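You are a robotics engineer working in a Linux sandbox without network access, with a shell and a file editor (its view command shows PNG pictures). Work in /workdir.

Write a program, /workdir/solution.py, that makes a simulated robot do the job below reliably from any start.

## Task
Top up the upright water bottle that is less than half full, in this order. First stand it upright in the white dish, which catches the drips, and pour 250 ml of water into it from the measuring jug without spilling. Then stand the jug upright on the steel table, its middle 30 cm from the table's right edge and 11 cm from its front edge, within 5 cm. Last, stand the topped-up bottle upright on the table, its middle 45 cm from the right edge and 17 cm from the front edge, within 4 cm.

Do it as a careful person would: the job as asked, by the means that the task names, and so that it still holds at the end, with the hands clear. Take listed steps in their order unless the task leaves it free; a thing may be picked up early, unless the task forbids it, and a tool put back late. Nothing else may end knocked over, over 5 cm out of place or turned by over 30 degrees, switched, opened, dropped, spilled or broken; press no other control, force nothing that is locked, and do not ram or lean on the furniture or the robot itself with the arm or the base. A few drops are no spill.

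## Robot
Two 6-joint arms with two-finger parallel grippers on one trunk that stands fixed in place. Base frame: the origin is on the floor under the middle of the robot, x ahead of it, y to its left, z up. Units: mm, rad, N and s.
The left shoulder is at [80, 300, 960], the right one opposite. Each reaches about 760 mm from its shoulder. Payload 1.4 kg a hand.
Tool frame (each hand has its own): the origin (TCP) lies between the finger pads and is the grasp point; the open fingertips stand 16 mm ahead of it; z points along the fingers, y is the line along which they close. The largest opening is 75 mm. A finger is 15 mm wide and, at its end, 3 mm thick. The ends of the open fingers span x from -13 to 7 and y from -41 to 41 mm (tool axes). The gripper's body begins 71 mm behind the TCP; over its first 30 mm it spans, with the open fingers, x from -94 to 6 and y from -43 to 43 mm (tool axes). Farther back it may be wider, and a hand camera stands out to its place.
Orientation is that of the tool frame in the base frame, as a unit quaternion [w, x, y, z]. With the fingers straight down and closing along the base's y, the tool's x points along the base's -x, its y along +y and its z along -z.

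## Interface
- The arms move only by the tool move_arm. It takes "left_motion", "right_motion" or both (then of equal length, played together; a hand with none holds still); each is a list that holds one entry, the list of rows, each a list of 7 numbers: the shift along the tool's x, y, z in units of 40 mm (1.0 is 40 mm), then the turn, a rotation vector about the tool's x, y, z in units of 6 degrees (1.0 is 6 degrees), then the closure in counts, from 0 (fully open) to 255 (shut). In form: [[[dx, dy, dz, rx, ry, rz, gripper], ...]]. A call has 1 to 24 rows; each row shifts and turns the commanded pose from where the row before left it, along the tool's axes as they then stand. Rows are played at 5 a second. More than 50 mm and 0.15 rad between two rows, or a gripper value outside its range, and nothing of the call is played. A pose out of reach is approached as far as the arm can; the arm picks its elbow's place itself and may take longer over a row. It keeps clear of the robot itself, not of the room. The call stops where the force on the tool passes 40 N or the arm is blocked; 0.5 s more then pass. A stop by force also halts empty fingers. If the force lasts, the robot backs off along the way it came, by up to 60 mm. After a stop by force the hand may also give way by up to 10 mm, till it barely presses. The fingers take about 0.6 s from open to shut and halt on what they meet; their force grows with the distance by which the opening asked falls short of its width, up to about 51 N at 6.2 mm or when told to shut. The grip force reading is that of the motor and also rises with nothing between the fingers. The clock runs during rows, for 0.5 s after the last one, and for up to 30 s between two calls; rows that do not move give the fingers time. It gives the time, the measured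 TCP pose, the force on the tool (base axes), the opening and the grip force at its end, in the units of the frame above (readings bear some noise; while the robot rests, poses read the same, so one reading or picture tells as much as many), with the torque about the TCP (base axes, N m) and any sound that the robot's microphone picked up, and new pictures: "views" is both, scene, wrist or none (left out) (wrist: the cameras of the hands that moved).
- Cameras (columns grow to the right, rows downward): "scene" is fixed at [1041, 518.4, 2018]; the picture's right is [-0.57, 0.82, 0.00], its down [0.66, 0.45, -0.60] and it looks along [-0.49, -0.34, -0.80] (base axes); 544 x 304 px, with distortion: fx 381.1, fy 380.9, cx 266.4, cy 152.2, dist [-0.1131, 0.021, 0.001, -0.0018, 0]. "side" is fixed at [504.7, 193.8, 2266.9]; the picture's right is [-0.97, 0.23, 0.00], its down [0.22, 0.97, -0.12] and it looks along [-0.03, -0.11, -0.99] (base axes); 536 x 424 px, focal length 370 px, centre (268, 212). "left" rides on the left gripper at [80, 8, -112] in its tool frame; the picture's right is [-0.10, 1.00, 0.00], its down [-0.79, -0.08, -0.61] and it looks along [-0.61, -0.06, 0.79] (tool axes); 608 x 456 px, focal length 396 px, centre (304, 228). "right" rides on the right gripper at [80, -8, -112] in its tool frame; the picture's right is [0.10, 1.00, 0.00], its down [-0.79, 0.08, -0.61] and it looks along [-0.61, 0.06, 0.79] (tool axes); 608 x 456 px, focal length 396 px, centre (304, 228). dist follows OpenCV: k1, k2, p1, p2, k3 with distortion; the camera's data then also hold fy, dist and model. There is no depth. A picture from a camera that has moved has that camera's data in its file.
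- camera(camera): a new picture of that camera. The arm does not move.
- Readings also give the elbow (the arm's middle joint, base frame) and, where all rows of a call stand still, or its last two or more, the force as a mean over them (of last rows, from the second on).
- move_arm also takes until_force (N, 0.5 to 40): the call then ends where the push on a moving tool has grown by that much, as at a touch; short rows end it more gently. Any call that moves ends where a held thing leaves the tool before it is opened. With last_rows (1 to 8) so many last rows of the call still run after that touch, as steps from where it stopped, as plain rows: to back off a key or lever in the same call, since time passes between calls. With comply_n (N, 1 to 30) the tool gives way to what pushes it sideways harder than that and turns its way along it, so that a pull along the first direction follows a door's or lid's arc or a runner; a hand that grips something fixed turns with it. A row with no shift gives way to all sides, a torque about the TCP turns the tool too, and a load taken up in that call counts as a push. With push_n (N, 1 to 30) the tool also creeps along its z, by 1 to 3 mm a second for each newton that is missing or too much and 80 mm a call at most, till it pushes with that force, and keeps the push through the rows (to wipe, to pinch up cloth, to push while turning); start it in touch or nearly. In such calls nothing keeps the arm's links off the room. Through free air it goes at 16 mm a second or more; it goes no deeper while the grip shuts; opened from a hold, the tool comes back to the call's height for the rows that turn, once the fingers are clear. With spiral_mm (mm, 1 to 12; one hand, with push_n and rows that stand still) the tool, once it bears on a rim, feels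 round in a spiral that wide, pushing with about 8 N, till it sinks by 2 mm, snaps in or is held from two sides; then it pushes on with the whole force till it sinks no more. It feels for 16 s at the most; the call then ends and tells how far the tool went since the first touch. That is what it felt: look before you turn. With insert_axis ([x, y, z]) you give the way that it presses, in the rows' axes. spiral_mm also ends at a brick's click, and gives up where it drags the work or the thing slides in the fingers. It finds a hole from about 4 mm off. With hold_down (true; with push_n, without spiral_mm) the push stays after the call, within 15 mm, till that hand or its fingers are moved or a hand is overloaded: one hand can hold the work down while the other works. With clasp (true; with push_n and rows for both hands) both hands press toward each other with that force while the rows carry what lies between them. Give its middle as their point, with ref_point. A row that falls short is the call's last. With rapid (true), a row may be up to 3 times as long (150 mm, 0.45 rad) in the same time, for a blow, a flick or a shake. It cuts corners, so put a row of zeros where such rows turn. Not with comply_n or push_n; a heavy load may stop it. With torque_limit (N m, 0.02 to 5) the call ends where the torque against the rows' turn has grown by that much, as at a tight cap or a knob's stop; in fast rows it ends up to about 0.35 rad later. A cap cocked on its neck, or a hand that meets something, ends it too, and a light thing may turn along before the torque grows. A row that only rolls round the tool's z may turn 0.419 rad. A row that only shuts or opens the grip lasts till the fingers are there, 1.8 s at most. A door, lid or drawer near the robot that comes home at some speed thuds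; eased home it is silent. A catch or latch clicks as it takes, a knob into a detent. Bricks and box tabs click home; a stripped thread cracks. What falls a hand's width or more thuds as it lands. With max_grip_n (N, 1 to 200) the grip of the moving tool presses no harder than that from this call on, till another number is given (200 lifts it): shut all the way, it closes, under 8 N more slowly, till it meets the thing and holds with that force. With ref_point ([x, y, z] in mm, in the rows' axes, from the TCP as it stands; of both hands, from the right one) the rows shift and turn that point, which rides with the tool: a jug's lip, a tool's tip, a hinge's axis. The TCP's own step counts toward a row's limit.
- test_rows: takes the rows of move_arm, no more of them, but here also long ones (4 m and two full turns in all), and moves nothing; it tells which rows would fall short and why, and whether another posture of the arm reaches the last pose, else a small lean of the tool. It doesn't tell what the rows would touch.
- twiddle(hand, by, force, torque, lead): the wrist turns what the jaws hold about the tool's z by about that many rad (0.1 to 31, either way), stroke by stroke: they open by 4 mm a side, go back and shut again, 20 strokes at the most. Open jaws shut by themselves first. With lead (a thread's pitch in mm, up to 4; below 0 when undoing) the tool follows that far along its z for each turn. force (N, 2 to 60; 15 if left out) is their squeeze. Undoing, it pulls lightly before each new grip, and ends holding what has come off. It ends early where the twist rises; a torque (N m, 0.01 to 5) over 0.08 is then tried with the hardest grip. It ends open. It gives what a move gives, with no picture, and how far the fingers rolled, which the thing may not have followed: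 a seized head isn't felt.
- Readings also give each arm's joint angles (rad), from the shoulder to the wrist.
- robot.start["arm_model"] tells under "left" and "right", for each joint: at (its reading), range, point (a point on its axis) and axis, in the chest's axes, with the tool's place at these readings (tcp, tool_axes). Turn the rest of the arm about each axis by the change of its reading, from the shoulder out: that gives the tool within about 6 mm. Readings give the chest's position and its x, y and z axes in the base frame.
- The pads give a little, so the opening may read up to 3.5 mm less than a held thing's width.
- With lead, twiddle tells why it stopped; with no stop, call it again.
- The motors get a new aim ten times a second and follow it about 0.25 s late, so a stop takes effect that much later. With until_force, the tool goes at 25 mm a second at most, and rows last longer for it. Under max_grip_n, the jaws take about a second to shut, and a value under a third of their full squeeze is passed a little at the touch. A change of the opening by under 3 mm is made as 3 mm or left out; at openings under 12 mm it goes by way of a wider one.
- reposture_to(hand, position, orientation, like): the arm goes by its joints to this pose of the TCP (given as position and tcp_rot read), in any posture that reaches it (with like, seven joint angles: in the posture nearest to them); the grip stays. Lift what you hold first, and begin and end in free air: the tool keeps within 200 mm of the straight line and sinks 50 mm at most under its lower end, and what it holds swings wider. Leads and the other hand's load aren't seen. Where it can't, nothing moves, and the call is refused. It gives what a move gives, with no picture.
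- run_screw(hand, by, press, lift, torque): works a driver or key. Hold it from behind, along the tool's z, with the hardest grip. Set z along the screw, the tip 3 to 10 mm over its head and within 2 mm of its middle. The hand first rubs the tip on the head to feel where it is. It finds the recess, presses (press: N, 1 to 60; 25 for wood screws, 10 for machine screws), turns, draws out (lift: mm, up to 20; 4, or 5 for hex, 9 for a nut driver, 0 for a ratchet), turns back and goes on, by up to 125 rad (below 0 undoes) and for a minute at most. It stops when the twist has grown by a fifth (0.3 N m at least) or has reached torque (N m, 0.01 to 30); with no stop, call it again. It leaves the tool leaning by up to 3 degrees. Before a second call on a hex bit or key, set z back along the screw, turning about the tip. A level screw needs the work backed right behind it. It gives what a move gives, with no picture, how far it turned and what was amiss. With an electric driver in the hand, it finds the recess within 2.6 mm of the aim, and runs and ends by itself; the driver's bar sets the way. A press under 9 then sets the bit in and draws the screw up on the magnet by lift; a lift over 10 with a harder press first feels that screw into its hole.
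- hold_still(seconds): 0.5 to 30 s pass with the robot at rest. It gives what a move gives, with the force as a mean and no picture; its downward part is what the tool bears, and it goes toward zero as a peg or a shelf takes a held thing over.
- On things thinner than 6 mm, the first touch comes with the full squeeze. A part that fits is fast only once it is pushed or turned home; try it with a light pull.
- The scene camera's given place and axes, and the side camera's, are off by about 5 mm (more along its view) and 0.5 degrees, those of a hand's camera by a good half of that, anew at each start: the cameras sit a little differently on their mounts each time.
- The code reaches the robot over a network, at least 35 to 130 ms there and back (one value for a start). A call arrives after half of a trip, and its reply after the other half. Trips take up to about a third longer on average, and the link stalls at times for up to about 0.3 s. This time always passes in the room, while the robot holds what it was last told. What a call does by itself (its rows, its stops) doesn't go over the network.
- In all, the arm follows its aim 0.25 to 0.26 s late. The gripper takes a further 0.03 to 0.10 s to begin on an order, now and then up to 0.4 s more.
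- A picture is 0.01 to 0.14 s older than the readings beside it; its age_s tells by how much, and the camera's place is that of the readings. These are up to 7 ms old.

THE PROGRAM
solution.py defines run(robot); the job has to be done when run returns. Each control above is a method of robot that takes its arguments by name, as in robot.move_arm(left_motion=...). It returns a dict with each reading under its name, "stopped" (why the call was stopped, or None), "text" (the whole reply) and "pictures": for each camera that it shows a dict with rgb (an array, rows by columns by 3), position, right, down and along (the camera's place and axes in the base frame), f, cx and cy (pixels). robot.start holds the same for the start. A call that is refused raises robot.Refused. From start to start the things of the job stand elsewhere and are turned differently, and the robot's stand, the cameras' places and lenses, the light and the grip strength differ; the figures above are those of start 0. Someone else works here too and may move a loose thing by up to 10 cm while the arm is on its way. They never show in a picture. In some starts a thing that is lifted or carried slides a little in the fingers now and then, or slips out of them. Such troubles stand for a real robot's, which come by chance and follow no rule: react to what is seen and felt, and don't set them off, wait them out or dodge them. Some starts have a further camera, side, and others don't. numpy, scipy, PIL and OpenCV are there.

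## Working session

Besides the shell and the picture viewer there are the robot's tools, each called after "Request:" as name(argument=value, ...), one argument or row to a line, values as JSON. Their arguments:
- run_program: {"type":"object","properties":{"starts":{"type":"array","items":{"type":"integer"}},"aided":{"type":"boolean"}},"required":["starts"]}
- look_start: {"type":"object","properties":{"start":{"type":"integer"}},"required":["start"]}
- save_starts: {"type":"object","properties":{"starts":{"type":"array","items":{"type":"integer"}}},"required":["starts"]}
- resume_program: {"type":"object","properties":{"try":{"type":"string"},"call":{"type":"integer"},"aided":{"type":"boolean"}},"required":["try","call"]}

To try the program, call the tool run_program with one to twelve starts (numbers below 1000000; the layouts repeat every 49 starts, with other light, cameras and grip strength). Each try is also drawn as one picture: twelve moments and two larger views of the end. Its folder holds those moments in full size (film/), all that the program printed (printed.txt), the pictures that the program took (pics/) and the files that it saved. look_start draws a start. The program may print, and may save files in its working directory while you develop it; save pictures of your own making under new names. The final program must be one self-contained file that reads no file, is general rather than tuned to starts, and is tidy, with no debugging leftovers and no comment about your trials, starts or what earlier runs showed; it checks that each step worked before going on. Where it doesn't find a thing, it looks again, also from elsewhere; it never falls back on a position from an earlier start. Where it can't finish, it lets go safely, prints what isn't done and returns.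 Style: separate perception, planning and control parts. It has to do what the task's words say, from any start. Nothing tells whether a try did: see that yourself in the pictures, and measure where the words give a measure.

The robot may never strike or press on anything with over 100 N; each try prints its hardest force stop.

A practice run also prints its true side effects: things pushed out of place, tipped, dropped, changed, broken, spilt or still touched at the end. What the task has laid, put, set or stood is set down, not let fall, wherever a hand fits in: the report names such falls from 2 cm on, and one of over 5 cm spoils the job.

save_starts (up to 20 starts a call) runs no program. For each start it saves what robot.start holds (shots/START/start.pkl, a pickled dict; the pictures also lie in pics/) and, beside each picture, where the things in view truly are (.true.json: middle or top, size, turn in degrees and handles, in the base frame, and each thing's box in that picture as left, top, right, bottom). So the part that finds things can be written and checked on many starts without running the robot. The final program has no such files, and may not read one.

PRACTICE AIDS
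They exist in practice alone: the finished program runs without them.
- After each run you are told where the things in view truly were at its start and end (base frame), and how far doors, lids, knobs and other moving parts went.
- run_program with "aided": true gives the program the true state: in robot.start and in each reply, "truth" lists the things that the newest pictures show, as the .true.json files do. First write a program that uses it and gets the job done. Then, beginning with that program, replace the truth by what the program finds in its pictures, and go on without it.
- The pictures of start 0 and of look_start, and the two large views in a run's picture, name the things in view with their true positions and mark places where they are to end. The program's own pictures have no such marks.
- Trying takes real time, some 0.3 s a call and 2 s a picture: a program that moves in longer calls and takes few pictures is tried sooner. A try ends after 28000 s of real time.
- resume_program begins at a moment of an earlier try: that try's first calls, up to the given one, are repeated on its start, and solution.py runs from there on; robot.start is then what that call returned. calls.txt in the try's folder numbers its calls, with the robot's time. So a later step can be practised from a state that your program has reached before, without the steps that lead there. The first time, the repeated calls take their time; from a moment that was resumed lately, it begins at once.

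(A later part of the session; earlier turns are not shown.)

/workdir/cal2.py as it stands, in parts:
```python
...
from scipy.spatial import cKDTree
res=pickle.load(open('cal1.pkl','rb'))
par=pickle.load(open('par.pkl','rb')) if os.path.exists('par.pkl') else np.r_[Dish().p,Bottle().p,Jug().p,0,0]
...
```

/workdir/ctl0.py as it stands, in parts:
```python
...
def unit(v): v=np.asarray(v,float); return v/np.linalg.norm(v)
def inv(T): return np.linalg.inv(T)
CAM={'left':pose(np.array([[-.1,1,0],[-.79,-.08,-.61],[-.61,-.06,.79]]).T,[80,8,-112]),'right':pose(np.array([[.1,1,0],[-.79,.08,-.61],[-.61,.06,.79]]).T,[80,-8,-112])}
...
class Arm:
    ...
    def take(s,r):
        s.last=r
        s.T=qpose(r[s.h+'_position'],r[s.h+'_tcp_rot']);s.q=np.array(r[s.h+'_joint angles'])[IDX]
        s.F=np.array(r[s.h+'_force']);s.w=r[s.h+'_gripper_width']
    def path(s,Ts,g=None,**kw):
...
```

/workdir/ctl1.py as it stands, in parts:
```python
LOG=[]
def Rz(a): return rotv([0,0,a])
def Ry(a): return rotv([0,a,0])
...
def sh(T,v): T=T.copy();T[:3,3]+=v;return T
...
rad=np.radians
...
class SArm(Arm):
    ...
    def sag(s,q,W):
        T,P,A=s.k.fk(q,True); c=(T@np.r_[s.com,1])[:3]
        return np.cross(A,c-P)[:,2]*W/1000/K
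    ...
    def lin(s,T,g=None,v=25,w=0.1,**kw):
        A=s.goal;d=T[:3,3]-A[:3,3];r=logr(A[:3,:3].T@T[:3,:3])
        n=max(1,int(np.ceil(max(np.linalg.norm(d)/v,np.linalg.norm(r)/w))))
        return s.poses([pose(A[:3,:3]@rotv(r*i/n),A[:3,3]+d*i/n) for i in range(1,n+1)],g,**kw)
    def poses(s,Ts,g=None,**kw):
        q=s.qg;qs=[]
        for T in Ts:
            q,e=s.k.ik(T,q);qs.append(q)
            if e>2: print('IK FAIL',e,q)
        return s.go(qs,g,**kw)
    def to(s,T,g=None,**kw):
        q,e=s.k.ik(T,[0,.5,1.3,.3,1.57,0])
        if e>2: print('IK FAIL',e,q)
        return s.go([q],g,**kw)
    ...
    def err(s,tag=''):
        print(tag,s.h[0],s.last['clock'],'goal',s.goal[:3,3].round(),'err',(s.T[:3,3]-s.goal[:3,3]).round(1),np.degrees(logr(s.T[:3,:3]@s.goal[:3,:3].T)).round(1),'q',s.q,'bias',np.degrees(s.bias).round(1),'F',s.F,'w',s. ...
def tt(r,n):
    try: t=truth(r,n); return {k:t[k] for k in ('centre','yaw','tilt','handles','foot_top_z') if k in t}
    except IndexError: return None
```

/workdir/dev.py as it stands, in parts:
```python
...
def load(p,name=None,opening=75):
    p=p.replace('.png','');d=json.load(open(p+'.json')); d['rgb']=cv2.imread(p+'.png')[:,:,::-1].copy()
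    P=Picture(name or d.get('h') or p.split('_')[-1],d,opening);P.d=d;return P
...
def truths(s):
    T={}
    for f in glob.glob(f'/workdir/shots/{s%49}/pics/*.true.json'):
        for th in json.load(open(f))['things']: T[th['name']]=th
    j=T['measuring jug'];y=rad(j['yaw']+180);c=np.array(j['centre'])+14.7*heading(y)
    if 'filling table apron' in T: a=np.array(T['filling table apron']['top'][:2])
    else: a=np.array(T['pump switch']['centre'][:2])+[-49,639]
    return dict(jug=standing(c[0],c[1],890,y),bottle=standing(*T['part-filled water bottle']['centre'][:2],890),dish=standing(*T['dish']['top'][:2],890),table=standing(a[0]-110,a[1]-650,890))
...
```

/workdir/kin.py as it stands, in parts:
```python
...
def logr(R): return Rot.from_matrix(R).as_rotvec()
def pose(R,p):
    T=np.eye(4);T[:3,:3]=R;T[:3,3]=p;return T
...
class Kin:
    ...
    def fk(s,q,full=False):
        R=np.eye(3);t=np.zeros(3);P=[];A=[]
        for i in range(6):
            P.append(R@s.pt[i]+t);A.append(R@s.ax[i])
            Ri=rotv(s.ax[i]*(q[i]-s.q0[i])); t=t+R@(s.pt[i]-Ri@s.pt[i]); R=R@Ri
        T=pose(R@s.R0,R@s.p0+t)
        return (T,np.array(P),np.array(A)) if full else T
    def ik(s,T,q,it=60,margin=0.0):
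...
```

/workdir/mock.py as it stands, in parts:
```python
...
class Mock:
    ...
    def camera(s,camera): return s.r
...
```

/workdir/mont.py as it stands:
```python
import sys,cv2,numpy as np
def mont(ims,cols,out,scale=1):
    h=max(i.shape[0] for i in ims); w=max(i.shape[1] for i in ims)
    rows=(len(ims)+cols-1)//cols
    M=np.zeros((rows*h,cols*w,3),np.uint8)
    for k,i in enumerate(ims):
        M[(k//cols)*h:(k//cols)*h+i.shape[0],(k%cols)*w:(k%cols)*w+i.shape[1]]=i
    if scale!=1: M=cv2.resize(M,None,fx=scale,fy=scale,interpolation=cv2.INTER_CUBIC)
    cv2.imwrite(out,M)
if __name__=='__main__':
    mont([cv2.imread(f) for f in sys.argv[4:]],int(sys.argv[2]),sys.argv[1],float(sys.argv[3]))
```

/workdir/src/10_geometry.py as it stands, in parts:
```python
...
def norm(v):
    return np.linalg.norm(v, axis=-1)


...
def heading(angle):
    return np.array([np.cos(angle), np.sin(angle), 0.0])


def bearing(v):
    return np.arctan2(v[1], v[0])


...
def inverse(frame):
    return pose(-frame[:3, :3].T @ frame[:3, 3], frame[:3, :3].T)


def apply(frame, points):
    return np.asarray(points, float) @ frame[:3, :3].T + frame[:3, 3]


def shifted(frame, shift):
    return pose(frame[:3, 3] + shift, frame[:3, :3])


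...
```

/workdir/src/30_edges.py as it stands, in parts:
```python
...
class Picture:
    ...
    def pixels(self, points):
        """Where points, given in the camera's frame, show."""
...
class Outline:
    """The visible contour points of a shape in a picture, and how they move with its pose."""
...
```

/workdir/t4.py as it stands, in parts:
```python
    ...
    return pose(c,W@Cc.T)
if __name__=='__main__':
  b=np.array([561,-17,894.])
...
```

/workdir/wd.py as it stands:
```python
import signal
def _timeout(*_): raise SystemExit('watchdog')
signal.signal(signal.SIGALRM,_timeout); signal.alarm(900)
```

```bash
cd /workdir; cat > ex7.py <<'E'
import pickle
def run(robot):
    S=pickle.load(open('/workdir/shots/14/start.pkl','rb'))
    st=pickle.load(open('/workdir/runs/006_start14/state.pkl','rb'))
    r0=robot.start;robot.start=S
    L,R=SArm(robot,'left'),SArm(robot,'right');robot.start=r0
    L.__dict__.update(st[0]);R.__dict__.update(st[1]);Gr,az,b=st[2:]
    R.lin(sh(R.goal,[0,-150,40]),v=20)
    C0=R.cmd.copy()
    def gap(C): return f"{np.linalg.norm(C[:3,3]-R.T[:3,3]):.0f} {np.linalg.norm(logr(C[:3,:3]@R.T[:3,:3].T)):.3f} {((R.k.ik(C,R.q)[0]-R.q)*1000).round().astype(int)}"
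    def home(C):
        r=robot.reposture_to(hand='right',position=C[:3,3].tolist(),orientation=np.roll(Rot.from_matrix(C[:3,:3]).as_quat(),1).tolist());R.take(r);R.cmd=C.copy()
        if r['stopped']: print('HOME STOP',r['stopped'])
    for x,yaw,dq in ((-40,-25,[0,0,.006,-.006,0,0]),(60,0,[0,-.003,-.003,-.005,0,0]),(0,-15,[0,-.004,0,-.004,0,-.02]),(90,-10,[0,-.006,.003,-.003,0,0])):
        C=sh(C0,[x,0,0]);C[:3,:3]=Rz(rad(yaw))@C[:3,:3];home(C);q=R.k.ik(C,R.q)[0];out=[gap(C)]
        for i in range(14):
            q=q+dq;r=R.path([R.k.fk(q)])
            if r['stopped']: break
            out.append(gap(R.cmd))
        print(x,yaw,len(out),bool(r['stopped']),out[0],'...',*out[-3:],sep=' | ')
        if r['stopped']:
            home(R.k.fk(q));print('  rep',gap(R.cmd))
            for i in range(6): q=q+np.array(dq)*2;home(R.k.fk(q))
            print('  rep',gap(R.cmd))
E
cat wd.py kin.py ctl0.py ctl1.py ex7.py > solution.py; python3 -c "
import ast;ast.parse(open('solution.py').read())"
```

```text
(no output)
```

Request:
resume_program(
  try="006_start14",
  call=26,
)

```text
start 14: the program crashed; ended at 83 s after 43 calls; force stops 0; side effects: jug tipped; jug is still touched; picture: runs/013_start14/film.png
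truly, at the start (base frame, mm): part-filled water bottle middle [584.0, 134.0, 1007.0], turned 167.0 degrees; dish top [559.0, -16.0, 894.0], turned -151.0 degrees; measuring jug middle [636.0, -260.0, 962.0], turned -56.0 degrees; white plastic dish middle [559.0, -16.0, 910.0], turned -151.0 degrees; pump switch middle [634.0, -519.0, 1179.0], turned to -0.0 degrees (shut 0.0, open 90.0); sediment filter bowl middle [664.0, -627.0, 756.0], turned -90.0 degrees
truly, at the end (base frame, mm): part-filled water bottle middle [561.0, -17.0, 1011.0], turned 163.0 degrees; dish top [559.0, -16.0, 894.0], turned -151.0 degrees; measuring jug middle [599.0, -294.0, 1171.0], turned -79.0 degrees; filling table apron top [585.0, 120.0, 890.0], turned -90.0 degrees; pump switch middle [634.0, -519.0, 1179.0], turned to -0.0 degrees (shut 0.0, open 90.0); white plastic dish middle [559.0, -16.0, 910.0], turned -151.0 degrees; plastic bottle middle [845.0, 75.0, 963.0], turned -107.0 degrees; right filling tap middle [983.0, -288.0, 1419.0], turned to 90.0 degrees (shut 0.0, open 90.0); plastic bottle middle [896.0, 11.0, 922.0], turned -109.0 degrees; plastic bottle middle [930.0, 215.0, 1032.0], turned -97.0 degrees; water bottle middle [916.0, -509.0, 1007.0], turned 145.0 degrees
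truly, parts that move: pump switch turns from 0 (shut) to 90 (open) degrees: -0 at the start, -0 to -0 on the way, -0 at the end; right filling tap turns from 0 (shut) to 90 (open) degrees: 90 at the start, 90 to 90 on the way, 90 at the end
-40 | -25 | 15 | False | 85 0.272 [   2  -64  -42 -157    5   22] | ... | 81 0.275 [   0  -59  -30 -178    5   22] | 81 0.273 [  -2  -59  -32 -174    5   22] | 81 0.273 [   0  -59  -28 -176    5   22]
STOPPED stopped in row 1 (right hand): the arm was blocked; the commanded pose is now the measured one
60 | 0 | 9 | True | 78 0.227 [   0  -41  -41 -149  -21   34] | ... | 97 0.263 [   0  -59  -53 -158   -9   35] | 97 0.260 [   0  -62  -51 -155   -9   33] | 99 0.269 [   0  -65  -43 -167   -9   33]
  rep 109 0.280 [  -2  -82  -47 -158  -20   40]
  rep 109 0.287 [  -2  -71  -48 -174   -9   33]
STOPPED stopped in row 1 (right hand): the arm was blocked; the commanded pose is now the measured one
0 | -15 | 1 | True | 97 0.287 [   1  -71  -40 -171    0   25] | ... | 97 0.287 [   1  -71  -40 -171    0   25]
  rep 97 0.279 [  -1  -64  -56 -154   -5   26]
  rep 103 0.299 [   1  -69  -47 -182   -2    1]
Traceback (most recent call last):
  File "solution.py", line 160, in run
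    C=sh(C0,[x,0,0]);C[:3,:3]=Rz(rad(yaw))@C[:3,:3];home(C);q=R.k.ik(C,R.q)[0];out=[gap(C)]
                                                    ~~~~^^^
  File "solution.py", line 157, in home
    r=robot.reposture_to(hand='right',position=C[:3,3].tolist(),orientation=np.roll(Rot.from_matrix(C[:3,:3]).as_quat(),1).tolist());R.take(r);R.cmd=C.copy()
Refused: it found no way there; nothing moved
```

```bash
cd /workdir
cat > ctl2.py <<'E'
import pickle
class RArm(SArm):
    def go(s,qs,g=None,W=None,views=None,**kw):
        for q in qs:
            s.qc=q+s.sag(q,s.W)+s.bias;C=s.k.fk(s.qc)
            r=s.r.reposture_to(hand=s.h,position=C[:3,3].tolist(),orientation=np.roll(Rot.from_matrix(C[:3,:3]).as_quat(),1).tolist(),like=np.insert(s.qc,2,0).tolist());s.take(r);s.cmd=C
            if r['stopped']: print('STOP',r['stopped'])
            s.qg=np.array(q); s.goal=s.k.fk(s.qg)
            LOG.append(dict(h=s.h,qc=s.qc.tolist(),q=s.q.tolist(),qg=s.qg.tolist(),T=s.T.tolist(),F=s.F.tolist(),M=r[s.h+'_ft_torque'],W=s.W,clock=r['clock'],truth=r.get('truth'),w=s.w))
        json.dump(LOG,open('log.json','w'))
        return r
    def fix(s,n=1,gain=.6):
        for i in range(n):
            s.bias+=gain*(s.qg-s.k.ik(s.T,s.q)[0]); r=s.go([s.qg])
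        return r
def campose(c,t,px,up):
    a=unit(np.array(t,float)-c);r=unit(np.cross(a,[0,0,1]));W=np.c_[r,np.cross(a,r),a]
    d=unit([(px[0]-304)/396,(px[1]-228)/396,1]);u=np.array([np.cos(up),np.sin(up),0]);r2=unit(np.cross(d,u));Cc=np.c_[r2,np.cross(d,r2),d]
    return pose(W@Cc.T,c)
E
cat > ex5.py <<'E'
def run(robot):
    S=pickle.load(open('/workdir/shots/14/start.pkl','rb'))
    st=pickle.load(open('/workdir/runs/006_start14/state.pkl','rb'))
    r0=robot.start;robot.start=S
    L,R=SArm(robot,'left'),RArm(robot,'right');robot.start=r0
    L.__dict__.update(st[0]);R.__dict__.update(st[1]);Gr,az,b=st[2:]
    c=np.array([b[0],b[1],1140])+250*np.array([np.cos(rad(170)),np.sin(rad(170)),0])
    L.to(campose(c,[b[0],b[1],1050],(290,125),rad(180))@inv(CAM['left']),views='wrist');L.err('look')
    M=np.array([[-.33,-.94,-.09],[.84,-.34,.43],[-.44,.06,.9]]);U,_,V=np.linalg.svd(M);J0=pose(U@V,[594-2,-146+2,1048+5])
    Gr=inv(J0)@R.T
    LIP=np.array([70.3,0,145])
    def jug(lip,az,th):
        M=Rz(az)@Ry(th); return pose(M,lip-M@LIP)
    az=rad(108);u=np.array([np.cos(az),np.sin(az),0])
    lip=np.array([b[0],b[1],1128+18])-4*u
    r=R.lin(jug(lip,az,rad(35))@Gr,v=10,w=.03);R.fix(2);R.err('35');print(tt(r,J))
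    robot.camera(camera='left')
    for th in range(37,68,2):
        r=R.go([R.k.ik(jug(lip,az,rad(th-1))@Gr,R.qg)[0]]);R.bias+=.5*(R.qg-R.q)
        r=R.go([R.k.ik(jug(lip,az,rad(th))@Gr,R.qg)[0]]);
        r=robot.camera(camera='left');print(th,r['clock'],apply_(R.T@inv(Gr),LIP)-lip,tt(r,J)['tilt'],tt(r,B)['centre'],R.F,[l for l in r['text'].split('\n') if 'sound' in l or 'hear' in l]);R.bias+=.5*(R.qg-R.q)
    r=R.poses([jug(lip,az,rad(66-i*4))@Gr for i in range(1,8)]);robot.camera(camera='left')
def apply_(T,p): return T[:3,:3]@p+T[:3,3]
E
cat wd.py kin.py ctl0.py ctl1.py ctl2.py ex5.py > solution.py; python3 -c "
import ast;ast.parse(open('solution.py').read())"
```

```text
(no output)
```

Request:
resume_program(
  try="006_start14",
  call=26,
  aided=true,
)

```text
start 14: the program crashed; ended at 58 s after 13 calls; force stops 0; side effects: jug tipped; jug is still touched; picture: runs/014_start14/film.png
truly, at the start (base frame, mm): part-filled water bottle middle [584.0, 134.0, 1007.0], turned 167.0 degrees; dish top [559.0, -16.0, 894.0], turned -151.0 degrees; measuring jug middle [636.0, -260.0, 962.0], turned -56.0 degrees; white plastic dish middle [559.0, -16.0, 910.0], turned -151.0 degrees; pump switch middle [634.0, -519.0, 1179.0], turned to -0.0 degrees (shut 0.0, open 90.0); sediment filter bowl middle [664.0, -627.0, 756.0], turned -90.0 degrees
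truly, at the end (base frame, mm): part-filled water bottle middle [561.0, -16.0, 1011.0], turned 163.0 degrees; dish top [559.0, -16.0, 894.0], turned -151.0 degrees; measuring jug middle [596.0, -125.0, 1134.0], turned -72.0 degrees; filling table apron top [585.0, 120.0, 890.0], turned -90.0 degrees; white plastic dish middle [559.0, -16.0, 910.0], turned -151.0 degrees; pump switch middle [634.0, -519.0, 1179.0], turned to -0.0 degrees (shut 0.0, open 90.0); plastic bottle middle [845.0, 75.0, 963.0], turned -107.0 degrees; plastic bottle middle [926.0, -167.0, 900.0], turned -105.0 degrees; plastic bottle middle [906.0, -44.0, 957.0], turned 100.0 degrees; plastic bottle middle [896.0, 11.0, 922.0], turned -109.0 degrees; right filling tap middle [983.0, -288.0, 1419.0], turned to 90.0 degrees (shut 0.0, open 90.0)
truly, parts that move: pump switch turns from 0 (shut) to 90 (open) degrees: -0 at the start, -0 to -0 on the way, -0 at the end; right filling tap turns from 0 (shut) to 90 (open) degrees: 90 at the start, 90 to 90 on the way, 90 at the end
look l 49.0 goal [ 443.   34. 1090.] err [ 3.2 -3.9  0.2] [ 0.3  0.1 -0.1] q [ 0.48 -0.08  2.13 -0.13  1.45  1.78] bias [ 0.1  0.3 -0.3 -0.6  0.2  0.1] F [ 6.1 -2.3  2.5] w 74.4
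35 r 55.6 goal [ 609. -174. 1201.] err [ 0.8  1.  -1.1] [-0.1  0.2 -0.1] q [ 0.33  0.25  1.38  0.04  1.78 -0.53] bias [ 0.3 -1.2  0.2 -1.7  0.2  0. ] F [11.2  2.5 -1.6] w 9.6
{'centre': [598.0, -123.0, 1133.0], 'yaw': -71.0, 'tilt': 36, 'handles': [[618.0, -180.0, 1186.0]], 'foot_top_z': [1022.0, 1243.0]}
Traceback (most recent call last):
  File "solution.py", line 185, in run
    r=robot.camera(camera='left');print(th,r['clock'],apply_(R.T@inv(Gr),LIP)-lip,tt(r,J)['tilt'],tt(r,B)['centre'],R.F,[l for l in r['text'].split('\n') if 'sound' in l or 'hear' in l]);R.bias+=.5*(R.qg-R.q)
                                           ~^^^^^^^^^
KeyError: 'clock'
```

```bash
cd /workdir; python3 - <<'E'
s=open('ex5.py').read()
s=s.replace("r=robot.camera(camera='left');print(th,r['clock']","r2=robot.camera(camera='left');r['truth']=r2['truth'];print(th,r['clock']").replace("    robot.camera(camera='left')\n    for","    r=robot.camera(camera='left');print(r.keys(),r['text'])\n    for")
open('ex5.py','w').write(s)
E
cat wd.py kin.py ctl0.py ctl1.py ctl2.py ex5.py > solution.py; python3 -c "
import ast;ast.parse(open('solution.py').read())"
```

```text
(no output)
```

Request:
resume_program(
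  try="006_start14",
  call=26,
  aided=true,
)

```text
start 14: the program crashed; ended at 74 s after 41 calls; force stops 0; side effects: jug tipped; jug is still touched; picture: runs/015_start14/film.png
truly, at the start (base frame, mm): part-filled water bottle middle [584.0, 134.0, 1007.0], turned 167.0 degrees; dish top [559.0, -16.0, 894.0], turned -151.0 degrees; measuring jug middle [636.0, -260.0, 962.0], turned -56.0 degrees; white plastic dish middle [559.0, -16.0, 910.0], turned -151.0 degrees; pump switch middle [634.0, -519.0, 1179.0], turned to -0.0 degrees (shut 0.0, open 90.0); sediment filter bowl middle [664.0, -627.0, 756.0], turned -90.0 degrees
truly, at the end (base frame, mm): part-filled water bottle middle [561.0, -17.0, 1011.0], turned 163.0 degrees; dish top [559.0, -16.0, 894.0], turned -151.0 degrees; measuring jug middle [595.0, -119.0, 1182.0], turned -74.0 degrees; filling table apron top [585.0, 120.0, 890.0], turned -90.0 degrees; white plastic dish middle [559.0, -16.0, 910.0], turned -151.0 degrees; pump switch middle [634.0, -519.0, 1179.0], turned to -0.0 degrees (shut 0.0, open 90.0); plastic bottle middle [845.0, 75.0, 963.0], turned -107.0 degrees
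truly, parts that move: pump switch turns from 0 (shut) to 90 (open) degrees: -0 at the start, -0 to -0 on the way, -0 at the end; right filling tap turns from 0 (shut) to 90 (open) degrees: 90 at the start, 90 to 90 on the way, 90 at the end
look l 49.0 goal [ 443.   34. 1090.] err [ 4.3 -3.1 -0.8] [ 0.5  0.  -0.2] q [ 0.47 -0.07  2.13 -0.13  1.45  1.77] bias [ 0.1  0.3 -0.3 -0.6  0.2  0.1] F [ 3.1 -2.3  1.7] w 74.4
35 r 55.6 goal [ 609. -174. 1201.] err [ 1.   0.5 -1.8] [-0.3  0.2 -0.1] q [ 0.33  0.25  1.38  0.04  1.78 -0.53] bias [ 0.3 -1.1  0.2 -1.8  0.3  0.2] F [ 7.5  1.4 -3.4] w 9.6
{'centre': [598.0, -122.0, 1133.0], 'yaw': -71.0, 'tilt': 36, 'handles': [[617.0, -180.0, 1186.0]], 'foot_top_z': [1022.0, 1243.0]}
dict_keys(['stopped', 'text', 'taken', 'truth', 'pictures']) taken
37 57.4 [ 0.09 -0.91 -4.08] 38 [561.0, -16.0, 1011.0] [ 4.1  0.2 -6.7] []
39 59.1 [-0.92  0.28  0.58] 40 [561.0, -17.0, 1011.0] [ -1.5  -1.  -11.1] []
41 60.9 [-2.79  0.13  1.67] 42 [561.0, -17.0, 1011.0] [ -2.4  -0.7 -10.9] []
43 62.7 [-2.16 -1.46  2.63] 44 [561.0, -17.0, 1011.0] [-2.8 -1.8 -9.3] []
45 64.4 [-1.5   0.29  5.73] 46 [561.0, -17.0, 1011.0] [ -5.1  -2.7 -10.4] []
47 66.2 [-0.99  0.47  1.  ] 48 [561.0, -17.0, 1011.0] [ -5.1  -1.5 -10.2] []
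49 68.0 [0.22 1.14 2.12] 50 [561.0, -17.0, 1011.0] [ -9.6  -4.5 -15.3] []
51 69.8 [0.3  0.55 1.81] 52 [561.0, -17.0, 1011.0] [-10.3  -5.4 -14.9] []
53 71.5 [0.91 0.35 4.35] 54 [561.0, -17.0, 1011.0] [ -9.5  -4.  -12.9] []
55 73.3 [1.73 0.45 5.08] 56 [561.0, -17.0, 1011.0] [-10.3  -4.5 -14.1] []
watchdog
```

```bash
cd /workdir; ls -la --time-style=full-iso runs/015_start14/ runs/015_start14/pics | cut -c30-; ls -ld --time-style=full-iso runs/0* | cut -c30-
```

```text
4096 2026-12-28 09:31:49.690591164 +0000 .
4096 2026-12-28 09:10:52.178647637 +0000 ..
1351 1970-01-01 00:00:00.000000000 +0000 calls.txt
4096 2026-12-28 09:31:49.674591165 +0000 film
6530 1970-01-01 00:00:00.000000000 +0000 film.png
5200 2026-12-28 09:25:12.638608995 +0000 log.json
4096 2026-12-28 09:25:23.727619092 +0000 pics
1313 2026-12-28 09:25:52.822607190 +0000 printed.txt
0027 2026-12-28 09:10:52.183584288 +0000 solution.py



96 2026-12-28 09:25:23.727619092 +0000 .
96 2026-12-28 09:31:49.690591164 +0000 ..
98 1970-01-01 00:00:00.000000000 +0000 035_left.json
86 1970-01-01 00:00:00.000000000 +0000 035_left.png
97 1970-01-01 00:00:00.000000000 +0000 036_left.json
99 1970-01-01 00:00:00.000000000 +0000 036_left.png
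97 1970-01-01 00:00:00.000000000 +0000 047_left.json
36 1970-01-01 00:00:00.000000000 +0000 047_left.png
95 1970-01-01 00:00:00.000000000 +0000 050_left.json
46 1970-01-01 00:00:00.000000000 +0000 050_left.png
97 1970-01-01 00:00:00.000000000 +0000 053_left.json
61 1970-01-01 00:00:00.000000000 +0000 053_left.png
97 1970-01-01 00:00:00.000000000 +0000 057_left.json
26 1970-01-01 00:00:00.000000000 +0000 057_left.png
96 1970-01-01 00:00:00.000000000 +0000 060_left.json
25 1970-01-01 00:00:00.000000000 +0000 060_left.png
96 1970-01-01 00:00:00.000000000 +0000 063_left.json
12 1970-01-01 00:00:00.000000000 +0000 063_left.png
96 1970-01-01 00:00:00.000000000 +0000 067_left.json
93 1970-01-01 00:00:00.000000000 +0000 067_left.png
95 1970-01-01 00:00:00.000000000 +0000 070_left.json
66 1970-01-01 00:00:00.000000000 +0000 070_left.png
96 1970-01-01 00:00:00.000000000 +0000 073_left.json
93 1970-01-01 00:00:00.000000000 +0000 073_left.png
97 1970-01-01 00:00:00.000000000 +0000 077_left.json
97 1970-01-01 00:00:00.000000000 +0000 077_left.png
97 1970-01-01 00:00:00.000000000 +0000 080_left.json
30 1970-01-01 00:00:00.000000000 +0000 080_left.png
 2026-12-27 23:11:04.380263809 +0000 runs/003_start3
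 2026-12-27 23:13:43.264256674 +0000 runs/004_start3
 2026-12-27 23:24:27.512227741 +0000 runs/005_start14
 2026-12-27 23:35:23.280198292 +0000 runs/006_start14
 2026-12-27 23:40:53.188183476 +0000 runs/007_start0
 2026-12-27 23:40:52.968667506 +0000 runs/007_start10
 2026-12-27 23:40:50.936183577 +0000 runs/007_start34
 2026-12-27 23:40:53.018277912 +0000 runs/007_start5
 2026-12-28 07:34:08.522908273 +0000 runs/008_start0
 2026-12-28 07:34:08.234908286 +0000 runs/008_start10
 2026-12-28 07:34:03.190908512 +0000 runs/008_start34
 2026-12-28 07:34:18.178907839 +0000 runs/008_start5
 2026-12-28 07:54:33.066853280 +0000 runs/009_start14
 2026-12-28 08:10:12.458811093 +0000 runs/010_start14
 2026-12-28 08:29:59.730757774 +0000 runs/011_start14
 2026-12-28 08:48:04.914709040 +0000 runs/012_start14
 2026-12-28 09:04:24.310665056 +0000 runs/013_start14
 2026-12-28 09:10:26.870648774 +0000 runs/014_start14
 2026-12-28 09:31:49.690591164 +0000 runs/015_start14
```

```bash
top -bn1 | head -15; cd /workdir; for d in runs/0*; do echo $d $(stat -c %y $d/solution.py | cut -c12-19) $(stat -c %y $d/printed.txt | cut -c12-19) $(stat -c %y $d | cut -c12-19) $(tail -1 $d/calls.txt) $(ls $d/pics/*.png | wc -l); done
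```

```text
top - 09:32:25 up 11:09,  0 users,  load average: 0.00, 0.00, 0.00
Tasks: 80 total, 1 running, 79 sleep, 0 d-sleep, 0 stopped, 0 zombie
%Cpu(s):  0.0 us,  0.0 sy,  0.0 ni,100.0 id,  0.0 wa,  0.0 hi,  0.0 si,  0.0 st 
MiB Mem :   3984.7 total,   3851.9 free,    223.1 used,     67.5 buff/cache     
MiB Swap:      0.0 total,      0.0 free,      0.0 used.   3761.6 avail Mem 

  PID USER      PR  NI    VIRT    RES    SHR S  %CPU  %MEM     TIME+ COMMAND
    1 root      10 -10   65208  12856   9928 S   0.0   0.3   2:07.60 process_a+
    2 root      20   0       0      0      0 S   0.0   0.0   0:00.00 kthreadd
    3 root      20   0       0      0      0 S   0.0   0.0   0:00.00 pool_work+
    4 root       0 -20       0      0      0 I   0.0   0.0   0:00.00 kworker/R+
    5 root       0 -20       0      0      0 I   0.0   0.0   0:00.00 kworker/R+
    6 root       0 -20       0      0      0 I   0.0   0.0   0:00.00 kworker/R+
    7 root       0 -20       0      0      0 I   0.0   0.0   0:00.00 kworker/R+
    8 root       0 -20       0      0      0 I   0.0   0.0   0:00.00 kworker/R+
runs/003_start3 23:10:29 23:10:52 23:11:04 6 7.1 s move_arm 6
runs/004_start3 23:11:50 23:13:28 23:13:43 15 30.0 s move_arm 15
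runs/005_start14 23:18:48 23:22:21 23:24:27 20 35.0 s move_arm 25
runs/006_start14 23:28:11 23:33:11 23:35:23 26 44.5 s camera 11
runs/007_start0 23:40:45 23:40:58 23:40:53 4
runs/007_start10 23:40:45 23:40:58 23:40:52 4
runs/007_start34 23:40:43 23:40:56 23:40:50 4
runs/007_start5 23:40:45 23:40:58 23:40:53 4
runs/008_start0 07:29:53 07:33:54 07:34:08 30 83.6 s move_arm 30
runs/008_start10 07:29:53 07:33:52 07:34:08 30 82.8 s move_arm 30
runs/008_start34 07:29:51 07:33:47 07:34:03 30 80.2 s move_arm 30
runs/008_start5 07:29:54 07:34:04 07:34:18 30 85.1 s move_arm 30
runs/009_start14 07:45:06 07:51:12 07:54:33 28 51.4 s move_arm 2
runs/010_start14 07:55:41 08:08:24 08:10:12 42 91.8 s move_arm 1
runs/011_start14 08:11:57 08:26:45 08:29:59 79 116.2 s move_arm 1
runs/012_start14 08:31:09 08:46:00 08:48:04 71 98.5 s move_arm 1
runs/013_start14 08:49:37 09:02:27 09:04:24 68 82.5 s reposture_to 1
runs/014_start14 09:05:33 09:08:16 09:10:26 39 57.5 s camera 4
runs/015_start14 09:10:52 09:25:52 09:31:49 67 74.3 s reposture_to 13tail: cannot open 'runs/007_start0/calls.txt' for reading: No such file or directory
tail: cannot open 'runs/007_start10/calls.txt' for reading: No such file or directory
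tail: cannot open 'runs/007_start34/calls.txt' for reading: No such file or directory
tail: cannot open 'runs/007_start5/calls.txt' for reading: No such file or directory
```

```bash
cd /workdir/runs/015_start14/pics; python3 ../../../mont.py ../../../v/a.png 2 1 047_left.png 067_left.png 077_left.png 080_left.png
```

```text
(no output)
```

View /workdir/v/a.png

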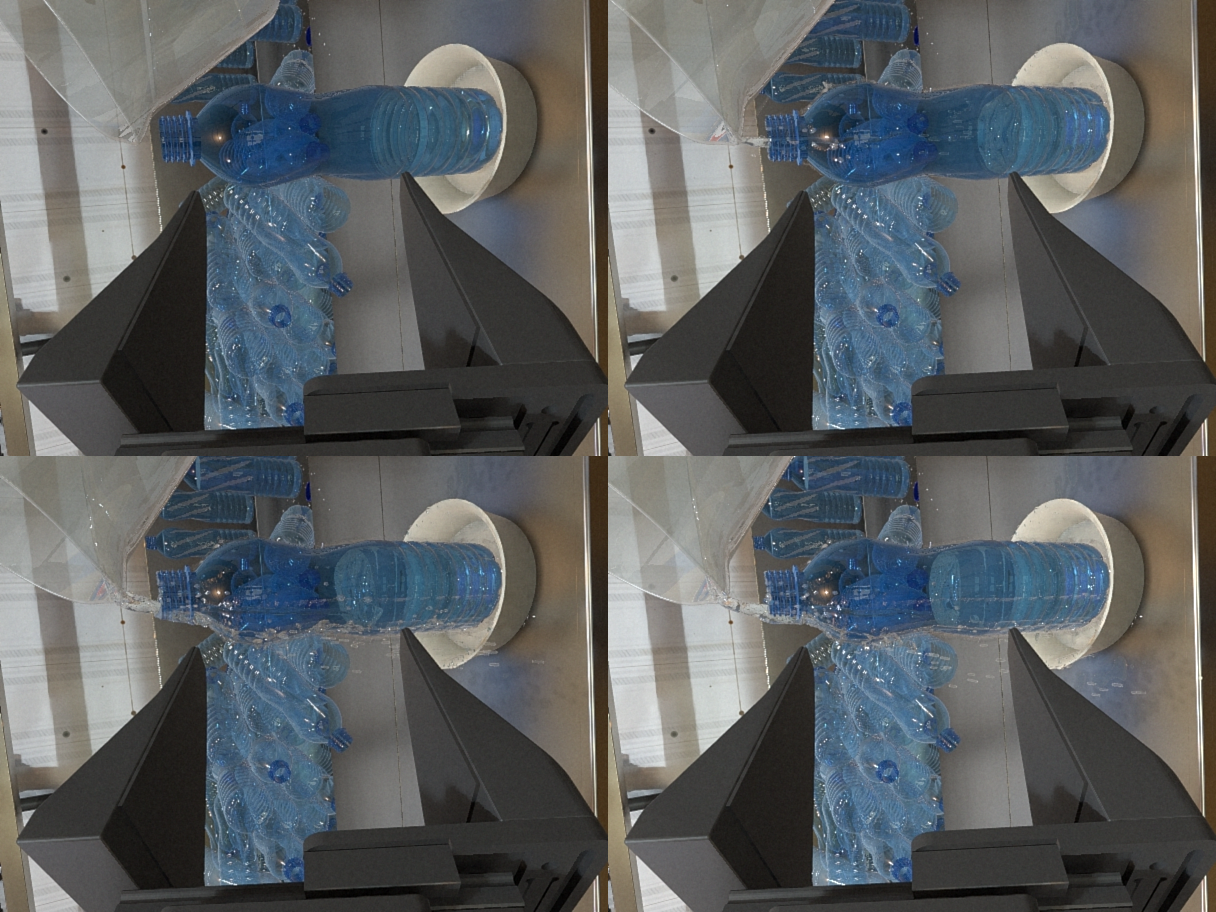

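```bash
cd /workdir; python3 - <<'E'
import cv2,glob,numpy as np
from mont import mont
fs=sorted(glob.glob('runs/015_start14/pics/*left.png'))[2:]
ims=[]
for f in fs:
    im=cv2.imread(f)[70:200,90:220];im=cv2.rotate(cv2.resize(im,None,fx=3,fy=3,interpolation=cv2.INTER_CUBIC),cv2.ROTATE_90_CLOCKWISE);cv2.putText(im,f[-12:-9],(5,20),0,.7,(0,255,255),2);ims.append(im)
mont(ims[2:],3,'v/a.png')
ims=[]
for f in fs:
    im=cv2.imread(f)[70:200,280:520];im=cv2.rotate(cv2.resize(im,None,fx=2,fy=2,interpolation=cv2.INTER_CUBIC),cv2.ROTATE_90_CLOCKWISE);cv2.putText(im,f[-12:-9],(5,20),0,.7,(0,255,255),2);ims.append(im)
mont(ims[1:],5,'v/b.png')
E
```

```text
(no output)
```

View /workdir/v/a.png

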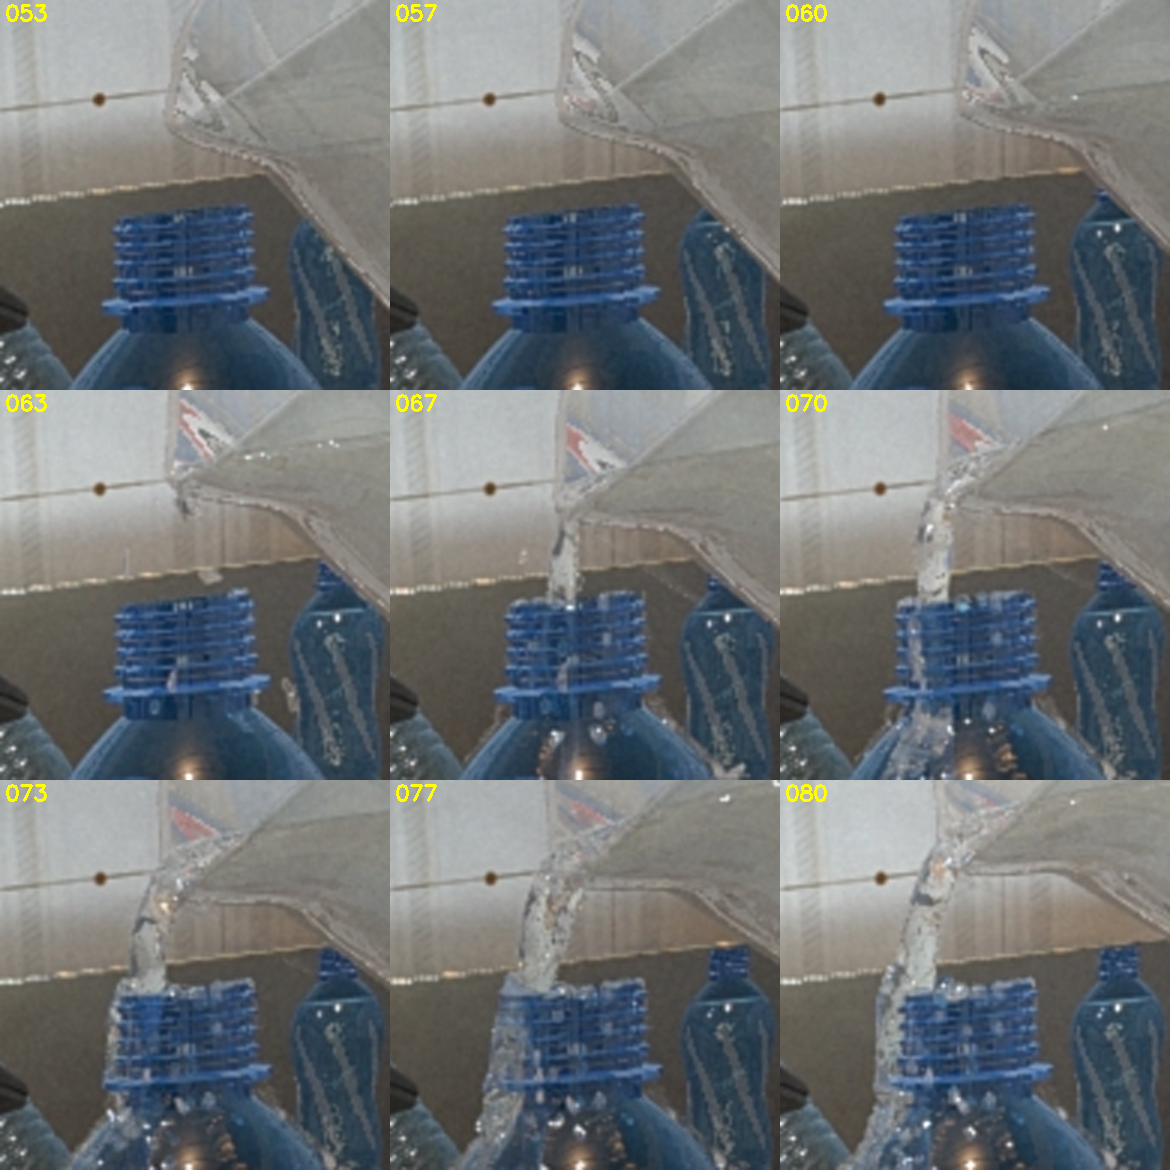

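View /workdir/v/b.png

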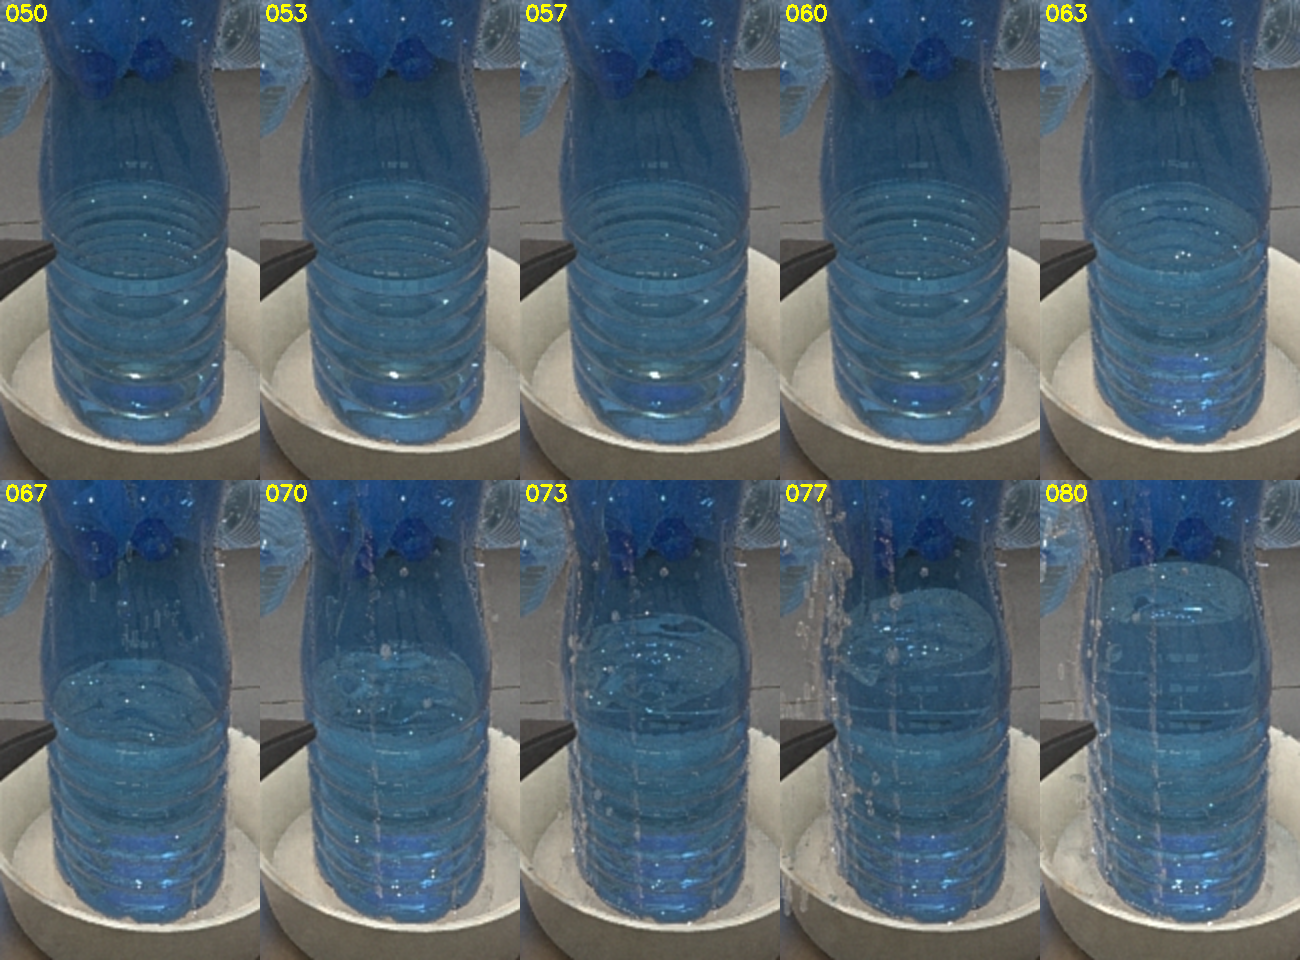

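```bash
cd /workdir
cat > t5.py <<'E'
from dev import *
res=pickle.load(open('cal1.pkl','rb'))
def rect(f,name,fun,us,vs,s,grid=10):
    st,C,_=res[f];P=load(f);T=truths(st)[name];C=shifted(C,[0,0,-1.7]);eye=(inverse(T)@C)[:3,3]
    U,V=np.meshgrid(np.arange(us[0],us[1],1/s),np.arange(vs[1],vs[0],-1/s));X=fun(U,V,eye)
    uv=P.pixels(apply(inverse(C)@T,X)).astype(np.float32);im=cv2.remap(P.rgb[:,:,::-1].copy(),uv,None,cv2.INTER_CUBIC)
    for v in range(int(np.ceil(vs[0]/grid))*grid,vs[1],grid): cv2.putText(im,str(v),(0,int((vs[1]-v)*s)+4),0,.3,(0,255,255))
    cv2.putText(im,f[-12:],(20,12),0,.4,(0,255,255));return im
def facing(U,V,e): h=heading(bearing(e)+np.pi/2);return U[...,None]*h+V[...,None]*UP
if __name__=='__main__':
  ims=[]
  for s in (0,5,10,34):
    c=[]
    for f,(st,C,sc) in res.items():
        if st!=s or sc<.25: continue
        P=load(f);T=truths(s)['jug'];o=Outline(P,JUG,inverse(C)@T);e=C[:3,3]-T[:3,3]
        if o.share>.85: c.append((np.degrees(np.arctan2(e[2]-80,norm(e[:2]))),norm(e),f))
    c.sort();print(s,[(round(a),round(b),f[-3:]) for a,b,f in c])
    for a,b,f in (c[0],c[len(c)//2],c[-1]): ims.append(rect(f,'jug',facing,(-80,80),(-60,230),2))
  mont(ims,6,'v/a.png')
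E
timeout 200 python3 t5.py
```

```text
0 [(4, 668, 'c12'), (11, 656, 'c08'), (14, 701, 'c06'), (14, 708, 'c09'), (16, 739, 'c04'), (31, 495, 'c22')]
5 [(6, 550, 'c00'), (15, 621, 'c10'), (20, 417, 'c20')]
10 [(10, 537, 'c10'), (14, 584, 'c00'), (17, 682, 'c05'), (22, 424, 'c23'), (24, 712, 'c12'), (37, 450, 'c13'), (41, 377, 'c24'), (63, 425, 'c22')]
34 [(10, 562, 'c08'), (10, 585, 'c03'), (14, 512, 'c11')]
```

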